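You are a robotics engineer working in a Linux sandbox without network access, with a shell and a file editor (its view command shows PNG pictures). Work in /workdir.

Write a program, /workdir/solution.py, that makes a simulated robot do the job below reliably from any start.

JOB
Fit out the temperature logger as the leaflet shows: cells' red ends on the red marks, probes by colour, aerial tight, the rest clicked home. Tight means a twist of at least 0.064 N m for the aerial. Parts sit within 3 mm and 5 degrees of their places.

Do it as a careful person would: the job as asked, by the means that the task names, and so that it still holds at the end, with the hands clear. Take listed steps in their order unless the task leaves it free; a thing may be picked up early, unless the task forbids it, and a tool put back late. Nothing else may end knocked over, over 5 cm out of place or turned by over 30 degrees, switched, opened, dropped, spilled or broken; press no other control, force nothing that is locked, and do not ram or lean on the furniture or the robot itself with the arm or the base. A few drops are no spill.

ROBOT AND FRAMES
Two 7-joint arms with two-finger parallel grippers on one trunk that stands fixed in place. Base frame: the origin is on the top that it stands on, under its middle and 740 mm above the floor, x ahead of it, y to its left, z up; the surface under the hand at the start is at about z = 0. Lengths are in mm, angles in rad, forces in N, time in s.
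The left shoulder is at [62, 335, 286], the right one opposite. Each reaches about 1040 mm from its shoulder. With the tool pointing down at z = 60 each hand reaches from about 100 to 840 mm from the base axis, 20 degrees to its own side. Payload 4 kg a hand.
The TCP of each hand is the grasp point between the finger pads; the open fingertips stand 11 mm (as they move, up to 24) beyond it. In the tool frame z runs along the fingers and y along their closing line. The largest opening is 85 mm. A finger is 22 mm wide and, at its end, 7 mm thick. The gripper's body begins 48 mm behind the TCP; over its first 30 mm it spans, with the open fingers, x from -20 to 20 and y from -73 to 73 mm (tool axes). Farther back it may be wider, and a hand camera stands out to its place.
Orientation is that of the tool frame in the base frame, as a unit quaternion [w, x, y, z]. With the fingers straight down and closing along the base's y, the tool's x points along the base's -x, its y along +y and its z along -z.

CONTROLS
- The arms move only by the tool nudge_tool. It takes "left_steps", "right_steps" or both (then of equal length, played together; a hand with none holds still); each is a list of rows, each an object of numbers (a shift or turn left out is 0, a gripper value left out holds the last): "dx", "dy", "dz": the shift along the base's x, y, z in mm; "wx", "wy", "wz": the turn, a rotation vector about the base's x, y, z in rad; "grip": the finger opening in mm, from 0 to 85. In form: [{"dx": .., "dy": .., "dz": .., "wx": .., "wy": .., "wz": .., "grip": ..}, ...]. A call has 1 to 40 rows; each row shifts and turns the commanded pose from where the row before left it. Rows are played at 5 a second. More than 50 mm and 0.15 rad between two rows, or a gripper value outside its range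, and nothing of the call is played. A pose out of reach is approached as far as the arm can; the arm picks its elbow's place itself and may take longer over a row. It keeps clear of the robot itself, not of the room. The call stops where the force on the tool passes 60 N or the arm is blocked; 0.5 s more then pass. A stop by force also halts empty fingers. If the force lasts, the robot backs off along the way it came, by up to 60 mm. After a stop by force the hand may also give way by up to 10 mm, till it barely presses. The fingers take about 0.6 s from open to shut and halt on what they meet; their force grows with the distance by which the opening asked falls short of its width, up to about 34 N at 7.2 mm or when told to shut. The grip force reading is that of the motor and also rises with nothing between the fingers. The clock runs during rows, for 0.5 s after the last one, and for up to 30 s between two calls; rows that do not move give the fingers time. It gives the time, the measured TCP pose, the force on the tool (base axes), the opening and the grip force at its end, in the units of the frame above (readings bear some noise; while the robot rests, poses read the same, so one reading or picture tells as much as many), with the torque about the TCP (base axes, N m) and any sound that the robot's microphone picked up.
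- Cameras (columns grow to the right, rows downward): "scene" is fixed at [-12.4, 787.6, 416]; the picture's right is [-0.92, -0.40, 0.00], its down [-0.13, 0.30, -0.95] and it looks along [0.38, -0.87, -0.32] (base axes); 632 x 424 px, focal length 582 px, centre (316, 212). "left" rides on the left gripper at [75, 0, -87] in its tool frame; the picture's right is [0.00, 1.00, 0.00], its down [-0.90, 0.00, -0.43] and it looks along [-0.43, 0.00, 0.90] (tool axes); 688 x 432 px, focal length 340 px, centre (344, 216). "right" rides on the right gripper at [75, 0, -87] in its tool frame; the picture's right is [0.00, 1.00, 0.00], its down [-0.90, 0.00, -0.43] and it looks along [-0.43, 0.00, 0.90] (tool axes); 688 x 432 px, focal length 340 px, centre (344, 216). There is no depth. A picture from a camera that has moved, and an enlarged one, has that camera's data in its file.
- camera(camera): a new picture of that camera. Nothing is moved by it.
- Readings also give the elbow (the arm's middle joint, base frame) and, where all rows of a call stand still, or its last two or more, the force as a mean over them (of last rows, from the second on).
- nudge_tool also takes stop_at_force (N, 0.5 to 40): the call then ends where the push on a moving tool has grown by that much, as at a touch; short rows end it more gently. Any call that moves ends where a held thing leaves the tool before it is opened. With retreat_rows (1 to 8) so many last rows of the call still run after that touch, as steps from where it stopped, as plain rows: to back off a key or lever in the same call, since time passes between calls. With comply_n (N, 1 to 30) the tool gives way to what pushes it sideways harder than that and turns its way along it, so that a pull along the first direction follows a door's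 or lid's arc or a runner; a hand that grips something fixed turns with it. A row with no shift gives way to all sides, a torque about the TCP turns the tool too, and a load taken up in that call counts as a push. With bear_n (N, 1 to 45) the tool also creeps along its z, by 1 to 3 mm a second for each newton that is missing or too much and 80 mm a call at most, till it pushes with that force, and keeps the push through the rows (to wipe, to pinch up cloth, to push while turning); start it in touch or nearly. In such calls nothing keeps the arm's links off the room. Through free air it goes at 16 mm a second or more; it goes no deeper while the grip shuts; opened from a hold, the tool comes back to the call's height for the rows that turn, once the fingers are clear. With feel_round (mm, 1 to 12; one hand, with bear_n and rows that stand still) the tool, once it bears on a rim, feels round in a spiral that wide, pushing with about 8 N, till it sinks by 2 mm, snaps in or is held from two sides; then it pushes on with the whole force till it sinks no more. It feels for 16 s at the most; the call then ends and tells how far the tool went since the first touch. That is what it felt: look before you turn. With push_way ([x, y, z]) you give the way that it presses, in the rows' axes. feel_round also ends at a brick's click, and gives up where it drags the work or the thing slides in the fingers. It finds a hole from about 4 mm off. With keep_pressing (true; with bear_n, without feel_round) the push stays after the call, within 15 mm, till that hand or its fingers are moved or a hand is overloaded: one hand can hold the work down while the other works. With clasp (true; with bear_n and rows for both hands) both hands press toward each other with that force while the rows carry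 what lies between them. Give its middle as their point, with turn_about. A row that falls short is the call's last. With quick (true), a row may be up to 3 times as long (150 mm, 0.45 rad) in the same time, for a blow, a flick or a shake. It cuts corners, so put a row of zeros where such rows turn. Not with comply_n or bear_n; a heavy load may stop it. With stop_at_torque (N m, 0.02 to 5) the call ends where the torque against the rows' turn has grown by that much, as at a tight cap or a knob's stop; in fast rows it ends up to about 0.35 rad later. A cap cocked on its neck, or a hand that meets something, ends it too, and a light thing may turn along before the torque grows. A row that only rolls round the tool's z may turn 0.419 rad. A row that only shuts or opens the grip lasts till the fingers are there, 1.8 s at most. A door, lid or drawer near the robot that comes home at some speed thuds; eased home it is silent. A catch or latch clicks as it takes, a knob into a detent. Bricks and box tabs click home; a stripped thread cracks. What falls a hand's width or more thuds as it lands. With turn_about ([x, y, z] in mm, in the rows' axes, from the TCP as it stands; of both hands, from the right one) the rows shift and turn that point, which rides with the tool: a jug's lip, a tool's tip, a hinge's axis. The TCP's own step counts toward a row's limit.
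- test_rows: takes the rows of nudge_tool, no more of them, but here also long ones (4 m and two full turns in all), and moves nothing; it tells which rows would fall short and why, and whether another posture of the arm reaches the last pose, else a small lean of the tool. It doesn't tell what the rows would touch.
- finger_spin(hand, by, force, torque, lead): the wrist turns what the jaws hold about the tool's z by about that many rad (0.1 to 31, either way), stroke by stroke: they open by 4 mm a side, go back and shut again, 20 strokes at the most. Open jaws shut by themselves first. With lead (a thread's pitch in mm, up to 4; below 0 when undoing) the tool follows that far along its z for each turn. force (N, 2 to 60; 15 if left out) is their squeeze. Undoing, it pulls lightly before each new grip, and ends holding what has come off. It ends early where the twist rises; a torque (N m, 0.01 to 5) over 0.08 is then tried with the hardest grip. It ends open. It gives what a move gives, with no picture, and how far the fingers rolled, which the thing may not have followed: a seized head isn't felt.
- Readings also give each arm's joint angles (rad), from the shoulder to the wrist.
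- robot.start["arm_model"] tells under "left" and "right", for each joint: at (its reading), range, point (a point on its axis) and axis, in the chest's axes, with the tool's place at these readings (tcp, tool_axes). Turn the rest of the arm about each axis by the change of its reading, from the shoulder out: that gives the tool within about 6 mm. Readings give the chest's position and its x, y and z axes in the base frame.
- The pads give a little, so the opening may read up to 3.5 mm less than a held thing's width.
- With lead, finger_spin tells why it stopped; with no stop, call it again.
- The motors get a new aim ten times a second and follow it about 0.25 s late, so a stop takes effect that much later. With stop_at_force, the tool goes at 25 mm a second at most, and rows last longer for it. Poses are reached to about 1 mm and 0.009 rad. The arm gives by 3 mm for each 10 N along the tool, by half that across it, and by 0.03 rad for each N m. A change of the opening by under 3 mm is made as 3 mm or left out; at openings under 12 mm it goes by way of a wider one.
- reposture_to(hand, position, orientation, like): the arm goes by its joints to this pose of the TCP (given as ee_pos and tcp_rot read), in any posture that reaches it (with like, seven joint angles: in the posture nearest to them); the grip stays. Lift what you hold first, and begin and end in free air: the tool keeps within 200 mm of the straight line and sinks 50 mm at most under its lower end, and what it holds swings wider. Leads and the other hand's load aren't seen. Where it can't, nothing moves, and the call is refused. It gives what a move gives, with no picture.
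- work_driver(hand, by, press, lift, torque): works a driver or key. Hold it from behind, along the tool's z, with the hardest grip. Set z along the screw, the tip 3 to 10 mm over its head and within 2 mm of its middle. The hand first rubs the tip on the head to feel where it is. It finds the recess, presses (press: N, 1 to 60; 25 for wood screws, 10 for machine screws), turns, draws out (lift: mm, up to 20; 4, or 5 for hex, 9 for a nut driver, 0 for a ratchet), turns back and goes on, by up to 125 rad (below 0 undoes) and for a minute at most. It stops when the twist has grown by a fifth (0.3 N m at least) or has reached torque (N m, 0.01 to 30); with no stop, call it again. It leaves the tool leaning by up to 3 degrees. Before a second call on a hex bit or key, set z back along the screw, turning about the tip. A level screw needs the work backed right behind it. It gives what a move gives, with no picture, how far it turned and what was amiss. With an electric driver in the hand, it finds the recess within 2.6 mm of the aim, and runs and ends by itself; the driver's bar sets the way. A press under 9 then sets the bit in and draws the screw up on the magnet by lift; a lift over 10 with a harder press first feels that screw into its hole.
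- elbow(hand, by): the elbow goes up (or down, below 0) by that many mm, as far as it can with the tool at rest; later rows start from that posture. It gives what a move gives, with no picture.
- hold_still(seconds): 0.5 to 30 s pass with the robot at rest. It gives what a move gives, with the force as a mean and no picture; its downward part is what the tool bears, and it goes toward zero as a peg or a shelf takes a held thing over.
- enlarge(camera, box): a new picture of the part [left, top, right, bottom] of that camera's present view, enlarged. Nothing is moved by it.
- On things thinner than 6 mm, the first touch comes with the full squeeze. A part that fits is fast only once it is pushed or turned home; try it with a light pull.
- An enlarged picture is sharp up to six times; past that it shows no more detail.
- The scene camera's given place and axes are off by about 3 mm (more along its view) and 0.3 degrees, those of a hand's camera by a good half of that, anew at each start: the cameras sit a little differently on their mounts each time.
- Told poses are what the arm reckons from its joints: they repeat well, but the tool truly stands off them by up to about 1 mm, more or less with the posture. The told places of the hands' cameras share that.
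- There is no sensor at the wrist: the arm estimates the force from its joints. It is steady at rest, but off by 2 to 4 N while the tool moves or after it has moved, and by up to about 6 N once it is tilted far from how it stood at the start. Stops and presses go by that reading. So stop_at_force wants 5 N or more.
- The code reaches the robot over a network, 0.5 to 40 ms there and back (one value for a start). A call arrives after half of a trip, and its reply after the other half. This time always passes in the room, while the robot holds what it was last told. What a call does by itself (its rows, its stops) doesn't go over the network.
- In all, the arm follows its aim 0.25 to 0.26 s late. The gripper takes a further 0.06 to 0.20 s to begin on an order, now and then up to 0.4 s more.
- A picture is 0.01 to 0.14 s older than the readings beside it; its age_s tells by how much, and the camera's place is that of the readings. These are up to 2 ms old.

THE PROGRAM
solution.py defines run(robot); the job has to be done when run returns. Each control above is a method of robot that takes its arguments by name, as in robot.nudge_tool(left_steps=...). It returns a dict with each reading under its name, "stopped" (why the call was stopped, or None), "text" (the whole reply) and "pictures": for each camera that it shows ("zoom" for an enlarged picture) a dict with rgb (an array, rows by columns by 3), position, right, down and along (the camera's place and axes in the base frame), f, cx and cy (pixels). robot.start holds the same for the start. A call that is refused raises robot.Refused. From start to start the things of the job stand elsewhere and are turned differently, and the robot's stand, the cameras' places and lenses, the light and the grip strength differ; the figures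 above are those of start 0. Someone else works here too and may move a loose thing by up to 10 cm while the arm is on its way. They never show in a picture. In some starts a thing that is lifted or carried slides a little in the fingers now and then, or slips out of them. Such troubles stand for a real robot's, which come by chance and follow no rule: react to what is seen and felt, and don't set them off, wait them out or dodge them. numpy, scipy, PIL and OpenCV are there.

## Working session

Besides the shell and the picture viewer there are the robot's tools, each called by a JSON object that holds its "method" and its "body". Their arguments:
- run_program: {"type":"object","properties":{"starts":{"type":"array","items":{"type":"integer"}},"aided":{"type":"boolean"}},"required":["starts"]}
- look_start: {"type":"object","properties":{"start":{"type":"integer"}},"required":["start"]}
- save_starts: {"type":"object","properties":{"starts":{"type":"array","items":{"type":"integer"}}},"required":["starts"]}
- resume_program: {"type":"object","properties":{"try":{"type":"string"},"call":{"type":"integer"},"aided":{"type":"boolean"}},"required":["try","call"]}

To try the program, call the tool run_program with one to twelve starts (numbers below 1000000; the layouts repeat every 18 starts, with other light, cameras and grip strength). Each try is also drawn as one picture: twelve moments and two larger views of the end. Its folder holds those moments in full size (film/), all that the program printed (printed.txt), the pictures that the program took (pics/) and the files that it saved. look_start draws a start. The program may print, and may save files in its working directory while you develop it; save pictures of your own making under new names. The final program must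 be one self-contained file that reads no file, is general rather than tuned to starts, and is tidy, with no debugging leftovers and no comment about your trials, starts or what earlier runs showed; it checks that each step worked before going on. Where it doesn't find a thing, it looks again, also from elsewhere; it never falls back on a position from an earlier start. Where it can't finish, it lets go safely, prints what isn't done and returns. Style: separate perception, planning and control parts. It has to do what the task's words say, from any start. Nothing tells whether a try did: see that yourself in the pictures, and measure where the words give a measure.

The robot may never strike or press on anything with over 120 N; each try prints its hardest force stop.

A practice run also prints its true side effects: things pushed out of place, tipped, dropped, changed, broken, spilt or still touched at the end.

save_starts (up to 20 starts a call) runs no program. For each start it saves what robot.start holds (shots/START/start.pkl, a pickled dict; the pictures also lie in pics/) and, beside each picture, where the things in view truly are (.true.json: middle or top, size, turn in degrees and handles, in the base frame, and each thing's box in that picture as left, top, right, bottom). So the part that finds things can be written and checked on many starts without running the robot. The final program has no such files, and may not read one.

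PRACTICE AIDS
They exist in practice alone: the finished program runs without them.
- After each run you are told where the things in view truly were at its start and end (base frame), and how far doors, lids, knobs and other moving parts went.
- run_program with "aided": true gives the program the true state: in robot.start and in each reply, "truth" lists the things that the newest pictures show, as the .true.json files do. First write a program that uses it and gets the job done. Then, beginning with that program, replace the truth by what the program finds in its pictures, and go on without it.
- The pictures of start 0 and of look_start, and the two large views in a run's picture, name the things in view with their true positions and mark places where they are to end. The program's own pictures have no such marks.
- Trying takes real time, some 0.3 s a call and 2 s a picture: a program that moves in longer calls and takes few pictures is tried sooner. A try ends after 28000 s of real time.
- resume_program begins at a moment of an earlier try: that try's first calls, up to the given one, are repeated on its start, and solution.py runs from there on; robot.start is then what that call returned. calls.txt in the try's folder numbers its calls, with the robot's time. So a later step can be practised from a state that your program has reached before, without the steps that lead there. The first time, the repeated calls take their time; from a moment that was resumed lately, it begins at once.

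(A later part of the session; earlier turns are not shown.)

View /workdir/view/a.png

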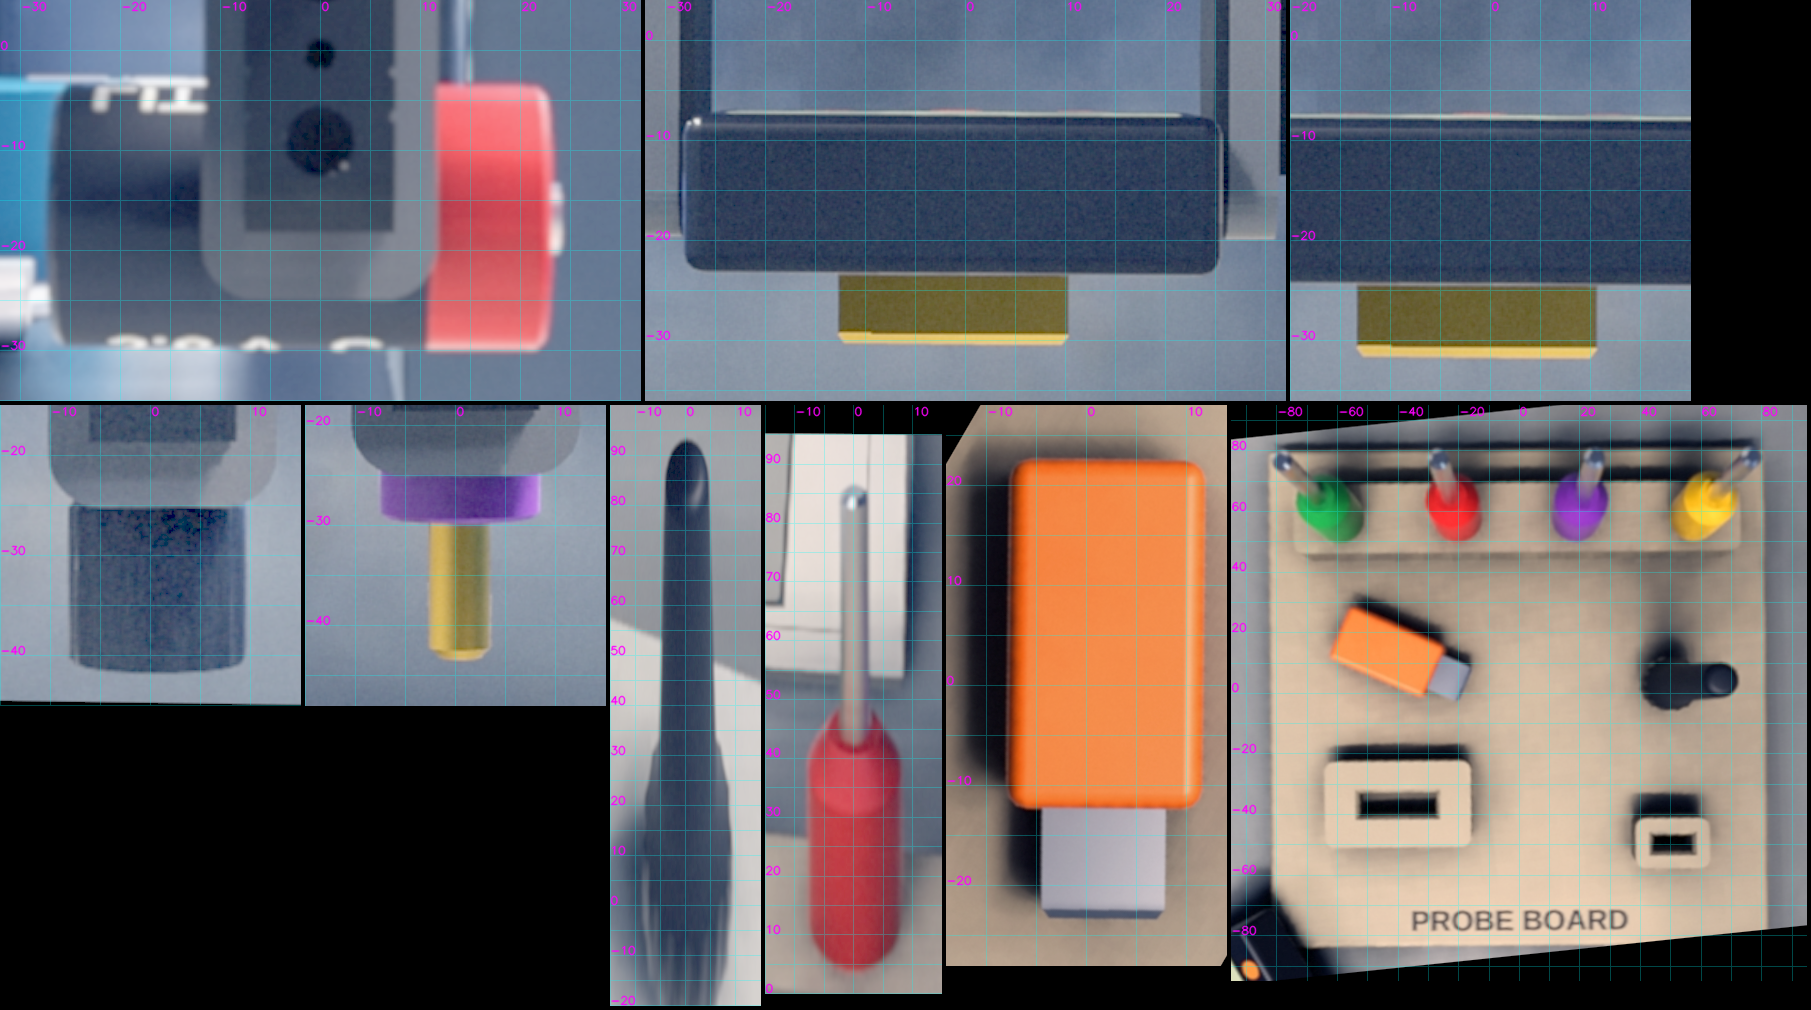

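```bash
cd /workdir; ls -la . src dev runs; cat src/a_geometry.py
```

```text
.:
total 56
drwxr-xr-x  9 agent agent  4096 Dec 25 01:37 .
drwxr-xr-x 22 root  root   4096 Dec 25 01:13 ..
drwxr-xr-x  2 agent agent  4096 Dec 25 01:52 dev
drwxr-xr-x  2 agent agent  4096 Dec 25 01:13 pics
drwxr-xr-x  9 agent agent  4096 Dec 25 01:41 runs
drwxr-xr-x 28 agent agent  4096 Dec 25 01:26 shots
-rw-r--r--  1 agent agent 17967 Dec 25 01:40 solution.py
drwxr-xr-x  2 agent agent  4096 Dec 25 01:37 src
drwxr-xr-x  3 agent agent  4096 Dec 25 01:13 start0
drwxr-xr-x  2 agent agent  4096 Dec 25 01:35 view

dev:
total 92
drwxr-xr-x 2 agent agent 4096 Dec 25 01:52 .
drwxr-xr-x 9 agent agent 4096 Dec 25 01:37 ..
-rw-r--r-- 1 agent agent 1554 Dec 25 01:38 am.py
-rw-r--r-- 1 agent agent 3329 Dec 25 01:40 arm0.py
-rw-r--r-- 1 agent agent  715 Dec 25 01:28 ba0.py
-rw-r--r-- 1 agent agent 2590 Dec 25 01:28 ba1.py
-rw-r--r-- 1 agent agent  380 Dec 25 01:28 cal0.pkl
-rw-r--r-- 1 agent agent  991 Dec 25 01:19 e1.py
-rw-r--r-- 1 agent agent 1658 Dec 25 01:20 e2.py
-rw-r--r-- 1 agent agent 1323 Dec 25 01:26 e3.py
-rw-r--r-- 1 agent agent 2018 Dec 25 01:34 e4.py
-rw-r--r-- 1 agent agent 6339 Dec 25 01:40 e5.py
-rw-r--r-- 1 agent agent  730 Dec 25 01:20 grid.py
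-rw-r--r-- 1 agent agent 2976 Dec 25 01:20 lib0.py
-rw-r--r-- 1 agent agent  436 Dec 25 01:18 list.py
-rw-r--r-- 1 agent agent  472 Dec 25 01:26 list2.py
-rw-r--r-- 1 agent agent  669 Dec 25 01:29 m1.py
-rw-r--r-- 1 agent agent  420 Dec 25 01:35 m2.py
-rw-r--r-- 1 agent agent 1386 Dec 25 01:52 m3.py
-rw-r--r-- 1 agent agent 1779 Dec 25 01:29 meas.py
-rw-r--r-- 1 agent agent  515 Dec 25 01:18 mont.py
-rw-r--r-- 1 agent agent  732 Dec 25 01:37 tk.py

runs:
total 36
drwxr-xr-x 9 agent agent 4096 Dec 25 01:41 .
drwxr-xr-x 9 agent agent 4096 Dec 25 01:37 ..
drwxr-xr-x 4 agent agent 4096 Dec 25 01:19 002_start0
drwxr-xr-x 4 agent agent 4096 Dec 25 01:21 003_start0
drwxr-xr-x 4 agent agent 4096 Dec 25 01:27 005_start0
drwxr-xr-x 4 agent agent 4096 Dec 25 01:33 006_start0
drwxr-xr-x 4 agent agent 4096 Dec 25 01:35 007_start0
drwxr-xr-x 4 agent agent 4096 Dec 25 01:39 008_start0
drwxr-xr-x 4 agent agent 4096 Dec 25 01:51 009_start0

src:
total 16
drwxr-xr-x 2 agent agent 4096 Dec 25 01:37 .
drwxr-xr-x 9 agent agent 4096 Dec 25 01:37 ..
-rw-r--r-- 1 agent agent 3222 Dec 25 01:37 a_geometry.py
-rw-r--r-- 1 agent agent 3523 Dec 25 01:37 kin.py
"""Fits out the temperature logger: cells, cover, display, memory stick, aerial, probes.

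The file has five parts: geometry, models, perception, planning and control.
Lengths are in mm, angles in rad, forces in N. A pose is a 4 x 4 matrix.
"""
import itertools
import math

import cv2
import numpy as np
from scipy.optimize import least_squares
from scipy.spatial import ConvexHull
from scipy.spatial.transform import Rotation

# =====================================================================================
# Geometry
# =====================================================================================

X, Y, Z = np.eye(3)


def unit(v):
    v = np.asarray(v, float)
    return v / np.maximum(np.linalg.norm(v, axis=-1, keepdims=True), 1e-12)


def wrap(angle):
    return (angle + math.pi) % math.tau - math.pi


def rot(vector):
    """The rotation matrix of a rotation vector."""
    return cv2.Rodrigues(np.asarray(vector, float))[0]


def rotvec(matrix):
    return Rotation.from_matrix(matrix[:3, :3]).as_rotvec()


def rot_between(a, b):
    """The smallest rotation that takes direction a to direction b."""
    axis = np.cross(a, b)
    if np.linalg.norm(axis) < 1e-9:
        axis = np.cross(a, X if abs(unit(a)[0]) < 0.9 else Y)
    return rot(unit(axis) * angle_between(a, b))


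def angle_between(a, b):
    return math.acos(float(np.clip(unit(a) @ unit(b), -1, 1)))


def frame(rotation=None, place=(0, 0, 0)):
    pose = np.eye(4)
    if rotation is not None:
        pose[:3, :3] = rotation
    pose[:3, 3] = place
    return pose


def flat(x, y, z, yaw=0.0):
    return frame(rot(Z * yaw), (x, y, z))


def inverse(pose):
    return frame(pose[:3, :3].T, -pose[:3, :3].T @ pose[:3, 3])


def carry(pose, points):
    """Points of a frame, expressed in its parent."""
    return np.asarray(points, float) @ pose[:3, :3].T + pose[:3, 3]


def shifted(pose, by):
    return frame(pose[:3, :3], pose[:3, 3] + by)


def yaw_of(pose):
    return math.atan2(pose[1, 0], pose[0, 0])


def distance(a, b):
    return float(np.linalg.norm(a[:3, 3] - b[:3, 3]))


def turn_between(a, b):
    return float(np.linalg.norm(rotvec(a[:3, :3] @ b[:3, :3].T)))


TOOL_DOWN = np.diag([-1.0, 1.0, -1.0])


def tool_rotation(heading, lean=(0, 0, 0)):
    """Fingers down with the camera facing along heading, then leant by a level rotation vector."""
    return rot(lean) @ rot(Z * heading) @ TOOL_DOWN


def heading_and_lean(pose):
    lean = rot_between(-Z, pose[:3, 2])
    return yaw_of(lean.T @ pose[:3, :3] @ TOOL_DOWN), rotvec(lean)


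def tool_line(start, end, extra_turns=0, step=15.0, turn_step=0.1):
    """Tool poses on a straight line; the heading goes the short way, plus whole extra turns."""
    heading, lean = heading_and_lean(start)
    end_heading, end_lean = heading_and_lean(end)
    spin = wrap(end_heading - heading) + math.tau * extra_turns
    turn = abs(spin) + np.linalg.norm(end_lean - lean)
    count = max(1, math.ceil(distance(start, end) / step), math.ceil(turn / turn_step))
    return [frame(tool_rotation(heading + s * spin, lean + s * (end_lean - lean)),
                  start[:3, 3] + s * (end[:3, 3] - start[:3, 3]))
            for s in np.arange(1, count + 1) / count]
```

```bash
cd /workdir; cat src/kin.py; cat dev/arm0.py; cat dev/lib0.py; cat dev/meas.py; cat dev/grid.py
```

```text
class Kinematics:
    """A shoulder-elbow-wrist model of one arm, good enough to judge reach and joint limits."""

    SWIVELS = (0.0, -0.3, 0.3, -0.6, 0.6)

    def __init__(self, model, chest):
        points = np.array(model["point"]) + chest
        axes = np.array(model["axis"])
        tool = np.array(model["tool_axes"]).T
        shoulder, elbow, wrist = points[1], points[3], points[5]
        self.shoulder = np.array([points[0][0], points[0][1], shoulder[2]])
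        self.upper = np.linalg.norm(elbow - shoulder)
        self.fore = np.linalg.norm(wrist - elbow)
        self.hand = np.linalg.norm(np.array(model["tcp"]) + chest - wrist)
        self.limits = np.array(model["range"])
        self.signs = np.ones(7)
        for joint, link in ((0, Z), (2, elbow - shoulder), (4, wrist - elbow), (6, tool[:, 2])):
            self.signs[joint] = np.sign(axes[joint] @ link)
        self.flange = self._chain(np.array(model["at"]) * self.signs).T @ tool

    @staticmethod
    def _chain(angles):
        rotation = np.eye(3)
        for joint, angle in enumerate(angles):
            rotation = rotation @ rot((Y if joint % 2 else Z) * angle)
        return rotation

    def _solve(self, pose, swivel):
        """Joint angles with the elbow swung from its highest place; the wrist bends either way."""
        reach = pose[:3, 3] - self.hand * pose[:3, 2] - self.shoulder
        span = np.linalg.norm(reach)
        cosine = (span ** 2 - self.upper ** 2 - self.fore ** 2) / (2 * self.upper * self.fore)
        bend = math.acos(float(np.clip(cosine, -1, 1)))
        lift = math.atan2(self.fore * math.sin(bend), self.upper + self.fore * math.cos(bend))
        pitch = angle_between(Z, reach) - lift
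        upper = rot(unit(reach) * swivel) @ self._chain([math.atan2(reach[1], reach[0]), pitch])
        side = 1 if upper[0, 2] * reach[0] + upper[1, 2] * reach[1] >= 0 else -1
        first = zyz_angles(upper, side)
        wrist = (upper @ rot(Y * bend)).T @ pose[:3, :3] @ self.flange.T
        return [np.array([*first, bend, *zyz_angles(wrist, way)]) * self.signs for way in (1, -1)]

    def posture(self, pose):
        """The best joint angles for a tool pose, and their ease: room to the limits, 0 if none."""
        best, best_ease = None, -np.inf
        for swivel in self.SWIVELS:
            for angles in self._solve(pose, swivel):
                room = np.minimum(angles - self.limits[:, 0], self.limits[:, 1] - angles)
                room[3] = 4 * min(room[3], angles[3] - 0.5)
                room[4] -= 0.9
                ease = min(room[1:].min(), 0.6)
                ease = ease * (1 - abs(swivel)) if ease > 0 else ease
                ease -= 0.01 * abs(angles[4])
                if ease > best_ease:
                    best, best_ease = angles, ease
            if best_ease > 0.4:
                break
        return best, best_ease

    def twist(self, angles):
        """How far the wrist is wound up."""
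        signed = np.asarray(angles) * self.signs
        return signed[4] + signed[6]

    def twist_after(self, angles, path):
        twist = self.twist(angles)
        for pose in path:
            twist += wrap(self.twist(self._solve(pose, 0.0)[0]) - twist)
        return twist


def zyz_angles(rotation, way):
    middle = way * math.acos(float(np.clip(rotation[2, 2], -1, 1)))
    first = math.atan2(way * rotation[1, 2], way * rotation[0, 2]) if abs(middle) > 1e-3 else 0.0
    return first, middle, yaw_of(rot(-Y * middle) @ rot(-Z * first) @ rotation)


import pickle
np.set_printoptions(precision=2,suppress=True,linewidth=150)
def tip_reach(gap): return math.sqrt(57.1**2-(gap/2-5.6)**2)-32.9
class Arm0:
    last=None
    def __init__(s,robot,side):
        s.r=robot; s.side=side; Arm0.last=robot.start
        s.kin=Kinematics(AM[side],np.array([0,0,285.8]))
    def get(s,k): return Arm0.last[s.side+'_'+k]
    @property
    def pose(s):
        q=s.get('tcp_rot'); return frame(Rotation.from_quat([*q[1:],q[0]]).as_matrix(),s.get('ee_pos'))
    def call(s,name,**k):
        o=getattr(s.r,name)(**k)
        if 'left_ee_pos' in o: Arm0.last=o
        ex={k:v for k,v in o.items() if not k.startswith(('left_','right_','chest','truth','pictures','text','time_s','stopped','taken')) and 'allow' not in k}
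        if ex: print('   EXTRA',ex)
        return o
    def nudge(s,rows,**k): return s.call('nudge_tool',**{s.side+'_steps':rows},**k)
    def rows(s,path):
        rows=[]; a=s.pose
        for b in path:
            d=b[:3,3]-a[:3,3]; w=rotvec(b[:3,:3]@a[:3,:3].T); a=b
            rows.append(dict(zip(('dx','dy','dz','wx','wy','wz'),map(float,[*d,*w]))))
        return rows
    def line(s,T,step=40,grip=None,turns=0,**k):
        rows=s.rows(tool_line(s.pose,T,turns,step,0.13))
        if grip is not None: rows[0]['grip']=grip
        while rows:
            o=s.nudge(rows[:40],**k); rows=rows[40:]
            if o['stopped']: break
        if distance(s.pose,T)>2 and not k: print('  SHORT',s.side,s.pose[:3,3],T[:3,3],turn_between(s.pose,T),o['stopped'],s.get('joint angles'))
        return o
    def go(s,T,h=230,grip=None):
        a=s.pose; up=shifted(a,Z*max(0,h-a[2,3])); over=shifted(T,Z*max(0,h-T[2,3]))
        if distance(a,up)>1: s.line(up)
        q,e=s.kin.posture(over); q0=s.get('joint angles')
        n=min((0,1,-1),key=lambda n:abs(s.kin.twist_after(q0,tool_line(s.pose,over,n,60,0.4))-s.kin.twist(q)))
        s.line(over,turns=n,grip=grip); s.line(T)
    def settle(s,T):
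        for i in range(4):
            if distance(s.pose,T)<0.45 and turn_between(s.pose,T)<0.008: break
            s.line(T)
    def grip(s,g):
        s.nudge([dict(grip=g)]); s.nudge([{}]); print('  grip',g,s.get('finger_gap'),s.get('gripper_force'))
    def ease(s,T): return s.kin.posture(T)[1]
    def state(s,tag,o=None): print(' ',tag,np.array(s.get('ee_pos')),'F',s.get('contact_force'),'T',s.get('wrist_torque'),'t',Arm0.last['time_s'],(o['stopped'] or '')[:40] if o else '')
    def snap(s,name,target,width):
        P=carry(inverse(s.pose),target)-[75,0,-87]
        z=P@[-0.43,0,0.903]; u=344+340*P[1]/z; v=216+340*(P@[-0.903,0,-0.43])/z
        w=min(343,max(340*width/z/2,57)); hh=w*432/688
        u=np.clip(u,w,688-w); v=np.clip(v,hh,432-hh)
        s.call('hold_still',seconds=0.5)
        o=s.r.enlarge(camera=s.side,box=[int(u-w),int(v-hh),int(u+w),int(v+hh)]); zz=o['pictures']['zoom']
        zz['L']=(Arm0.last['left_ee_pos'],Arm0.last['left_tcp_rot'],Arm0.last['left_finger_gap']); zz['R']=(Arm0.last['right_ee_pos'],Arm0.last['right_tcp_rot'],Arm0.last['right_finger_gap']); zz['hand']=s.side; zz['truth']=o.get('truth')
        pickle.dump(zz,open(name+'.pkl','wb')); cv2.imwrite(name+'.png',zz['rgb'][...,::-1])
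        return o
def tr(o,name):
    return [(t['centre'],t['yaw'],t['tilt']) for t in o.get('truth',[]) if t['name']==name]
import numpy as np, cv2, json, pickle
from scipy.spatial.transform import Rotation as Rot
def quat2R(q): return Rot.from_quat([q[1],q[2],q[3],q[0]]).as_matrix()
def R2quat(R):
    q=Rot.from_matrix(R).as_quat(); return [q[3],q[0],q[1],q[2]]
def Rz(a): return Rot.from_rotvec([0,0,a]).as_matrix()
def Ry(a): return Rot.from_rotvec([0,a,0]).as_matrix()
def Rx(a): return Rot.from_rotvec([a,0,0]).as_matrix()
DOWN=np.diag([-1.,1,-1])
CAMP=np.array([75.,0,-87]); CAMA=np.array([-0.43,0,0.903])
class Bot:
    def __init__(s,robot):
        s.r=robot; s.last=robot.start; s.n=0
    def upd(s,o):
        if 'left_ee_pos' in o: s.last=o
        return o
    def pose(s,h): return np.array(s.last[h+'_ee_pos'],float),quat2R(s.last[h+'_tcp_rot'])
    def rows(s,h,p,R,step=45,rstep=0.14,grip=None):
        p0,R0=s.pose(h)
        d=np.array(p)-p0; w=Rot.from_matrix(R@R0.T).as_rotvec()
        n=int(max(1,np.ceil(np.linalg.norm(d)/step),np.ceil(np.linalg.norm(w)/rstep)))
        row=dict(dx=d[0]/n,dy=d[1]/n,dz=d[2]/n,wx=w[0]/n,wy=w[1]/n,wz=w[2]/n)
        row={k:float(v) for k,v in row.items()}
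        if grip is not None: row['grip']=float(grip)
        return [dict(row) for _ in range(n)]
    def nudge(s,h,rows,**k):
        return s.upd(s.r.nudge_tool(**{h+'_steps':rows},**k))
    def move(s,h,p,R,step=45,rstep=0.14,grip=None,**k):
        rows=s.rows(h,p,R,step,rstep,grip)
        while rows:
            o=s.nudge(h,rows[:40],**k); rows=rows[40:]
            if o['stopped']: print('STOP',o['stopped']); break
        p1,R1=s.pose(h)
        print('move',h,np.round(p,1),'err',np.round(p1-p,1),np.round(Rot.from_matrix(R1@R.T).as_rotvec(),3),'F',o[h+'_contact_force'],'t',o['time_s'])
        return o
    def look_pose(s,target,dist,R):
        c=np.array(target)-R@CAMA*dist
        return c-R@CAMP
    def pic(s,c): return s.upd(s.r.camera(camera=c))['pictures'][c]
def camR(az,pitch):
    # camera looks toward azimuth az, tilted 'pitch' from straight down
    return Rz(az)@Ry(0.4445-pitch)@DOWN
def proj(c,P):
    d=np.asarray(P,float)-c['position']; z=d@c['along']
    return np.stack([c['cx']+c['f']*(d@c['right'])/z,c['cy']+c['f']*(d@c['down'])/z],-1)
def shot(b,h,target,az,pitch,dist,width,name,off=0.25):
    R=camR(az,pitch)
    # aim so the target lies in the upper half
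    a=R@(np.array([-0.43,0,0.903])*np.cos(off)-np.array([-0.903,0,-0.43])*np.sin(off))
    R2=R
    c=np.array(target)-a*dist
    p=c-R@CAMP
    b.move(h,p,R)
    P=R.T@(np.array(target)-p)-CAMP
    z=P@np.array([-0.43,0,0.903]); u=344+340*P[1]/z; v=216+340*(P@np.array([-0.903,0,-0.43]))/z
    w=340*width/z/2; hh=w*432/688
    box=[int(max(0,u-w)),int(max(0,v-hh)),int(min(688,u+w)),int(min(432,v+hh))]
    z=b.r.enlarge(camera=h,box=box)['pictures']['zoom']
    cv2.imwrite(name+'.png',z['rgb'][...,::-1]); pickle.dump(z,open(name+'.pkl','wb'))
    return z
def truth(o):
    T={}
    for t in o['truth']:
        n=t['name']
        if n in T: n+='2'
        T[n]=t
    return T
import sys; sys.path.insert(0,'dev')
from lib0 import *
X=pickle.load(open('dev/cal0.pkl','rb'))
def camc(z,hand):
    d=X[0:6] if hand=='left' else X[6:12]
    Rc=np.stack([z['right'],z['down'],z['along']],1); R2=Rc@Rot.from_rotvec(d[3:]).as_matrix()
    c=dict(z); c['position']=z['position']+Rc@d[:3]; c['right'],c['down'],c['along']=R2.T; return c
def load(f,hand): return camc(pickle.load(open(f,'rb')),hand)
def plane(c,O,ex,ey,xr,yr,res,grid=5,gain=1.0,gamma=1.0):
    xs=np.arange(xr[0],xr[1]+1e-6,res); ys=np.arange(yr[1],yr[0]-1e-6,-res)
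    Xg,Yg=np.meshgrid(xs,ys); P=np.array(O)+Xg[...,None]*np.array(ex)+Yg[...,None]*np.array(ey)
    uv=proj(c,P).astype(np.float32)-0.5
    o=cv2.remap(c['rgb'],uv[...,0],uv[...,1],cv2.INTER_LINEAR)
    o=(np.clip((o/255.)**gamma*gain,0,1)*255).astype(np.uint8)
    g=o.copy()
    for x in np.arange(np.ceil(xr[0]/grid)*grid,xr[1],grid):
        u=int(round((x-xr[0])/res)); cv2.line(g,(u,0),(u,len(ys)),(0,255,255),1)
    for y in np.arange(np.ceil(yr[0]/grid)*grid,yr[1],grid):
        v=int(round((yr[1]-y)/res)); cv2.line(g,(0,v),(len(xs),v),(0,255,255),1)
    o=cv2.addWeighted(o,.72,g,.28,0)
    for x in np.arange(np.ceil(xr[0]/grid/2)*grid*2,xr[1],grid*2): cv2.putText(o,'%d'%x,(int((x-xr[0])/res)+1,10),0,0.38,(255,0,255),1,cv2.LINE_AA)
    for y in np.arange(np.ceil(yr[0]/grid/2)*grid*2,yr[1],grid*2): cv2.putText(o,'%d'%y,(0,int((yr[1]-y)/res)-1),0,0.38,(255,0,255),1,cv2.LINE_AA)
    return o
def stack(ims,out,vert=True):
    if vert:
        w=max(i.shape[1] for i in ims); m=np.vstack([np.pad(i,((0,4),(0,w-i.shape[1]),(0,0))) for i in ims])
    else:
        w=max(i.shape[0] for i in ims); m=np.hstack([np.pad(i,((0,w-i.shape[0]),(0,4),(0,0))) for i in ims])
    if out: cv2.imwrite(out,m[...,::-1])
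    return m
import sys,cv2,numpy as np,os
# grid.py out cols scale files...
out,cols,sc=sys.argv[1],int(sys.argv[2]),float(sys.argv[3]); ims=[]
for f in sys.argv[4:]:
    im=cv2.imread(f)
    if im is None: print('missing',f); continue
    c=np.zeros((432,688,3),np.uint8); k=min(688/im.shape[1],432/im.shape[0]); im=cv2.resize(im,None,fx=k,fy=k,interpolation=cv2.INTER_AREA) if abs(k-1)>1e-3 else im
    c[:im.shape[0],:im.shape[1]]=im[:432,:688]
    c=cv2.resize(c,None,fx=sc,fy=sc,interpolation=cv2.INTER_AREA)
    cv2.putText(c,os.path.basename(f)[:-4],(4,16),0,0.55,(0,255,255),1,cv2.LINE_AA); ims.append(c)
while len(ims)%cols: ims.append(ims[0]*0)
cv2.imwrite(out,np.vstack([np.hstack(ims[i:i+cols]) for i in range(0,len(ims),cols)]))
```

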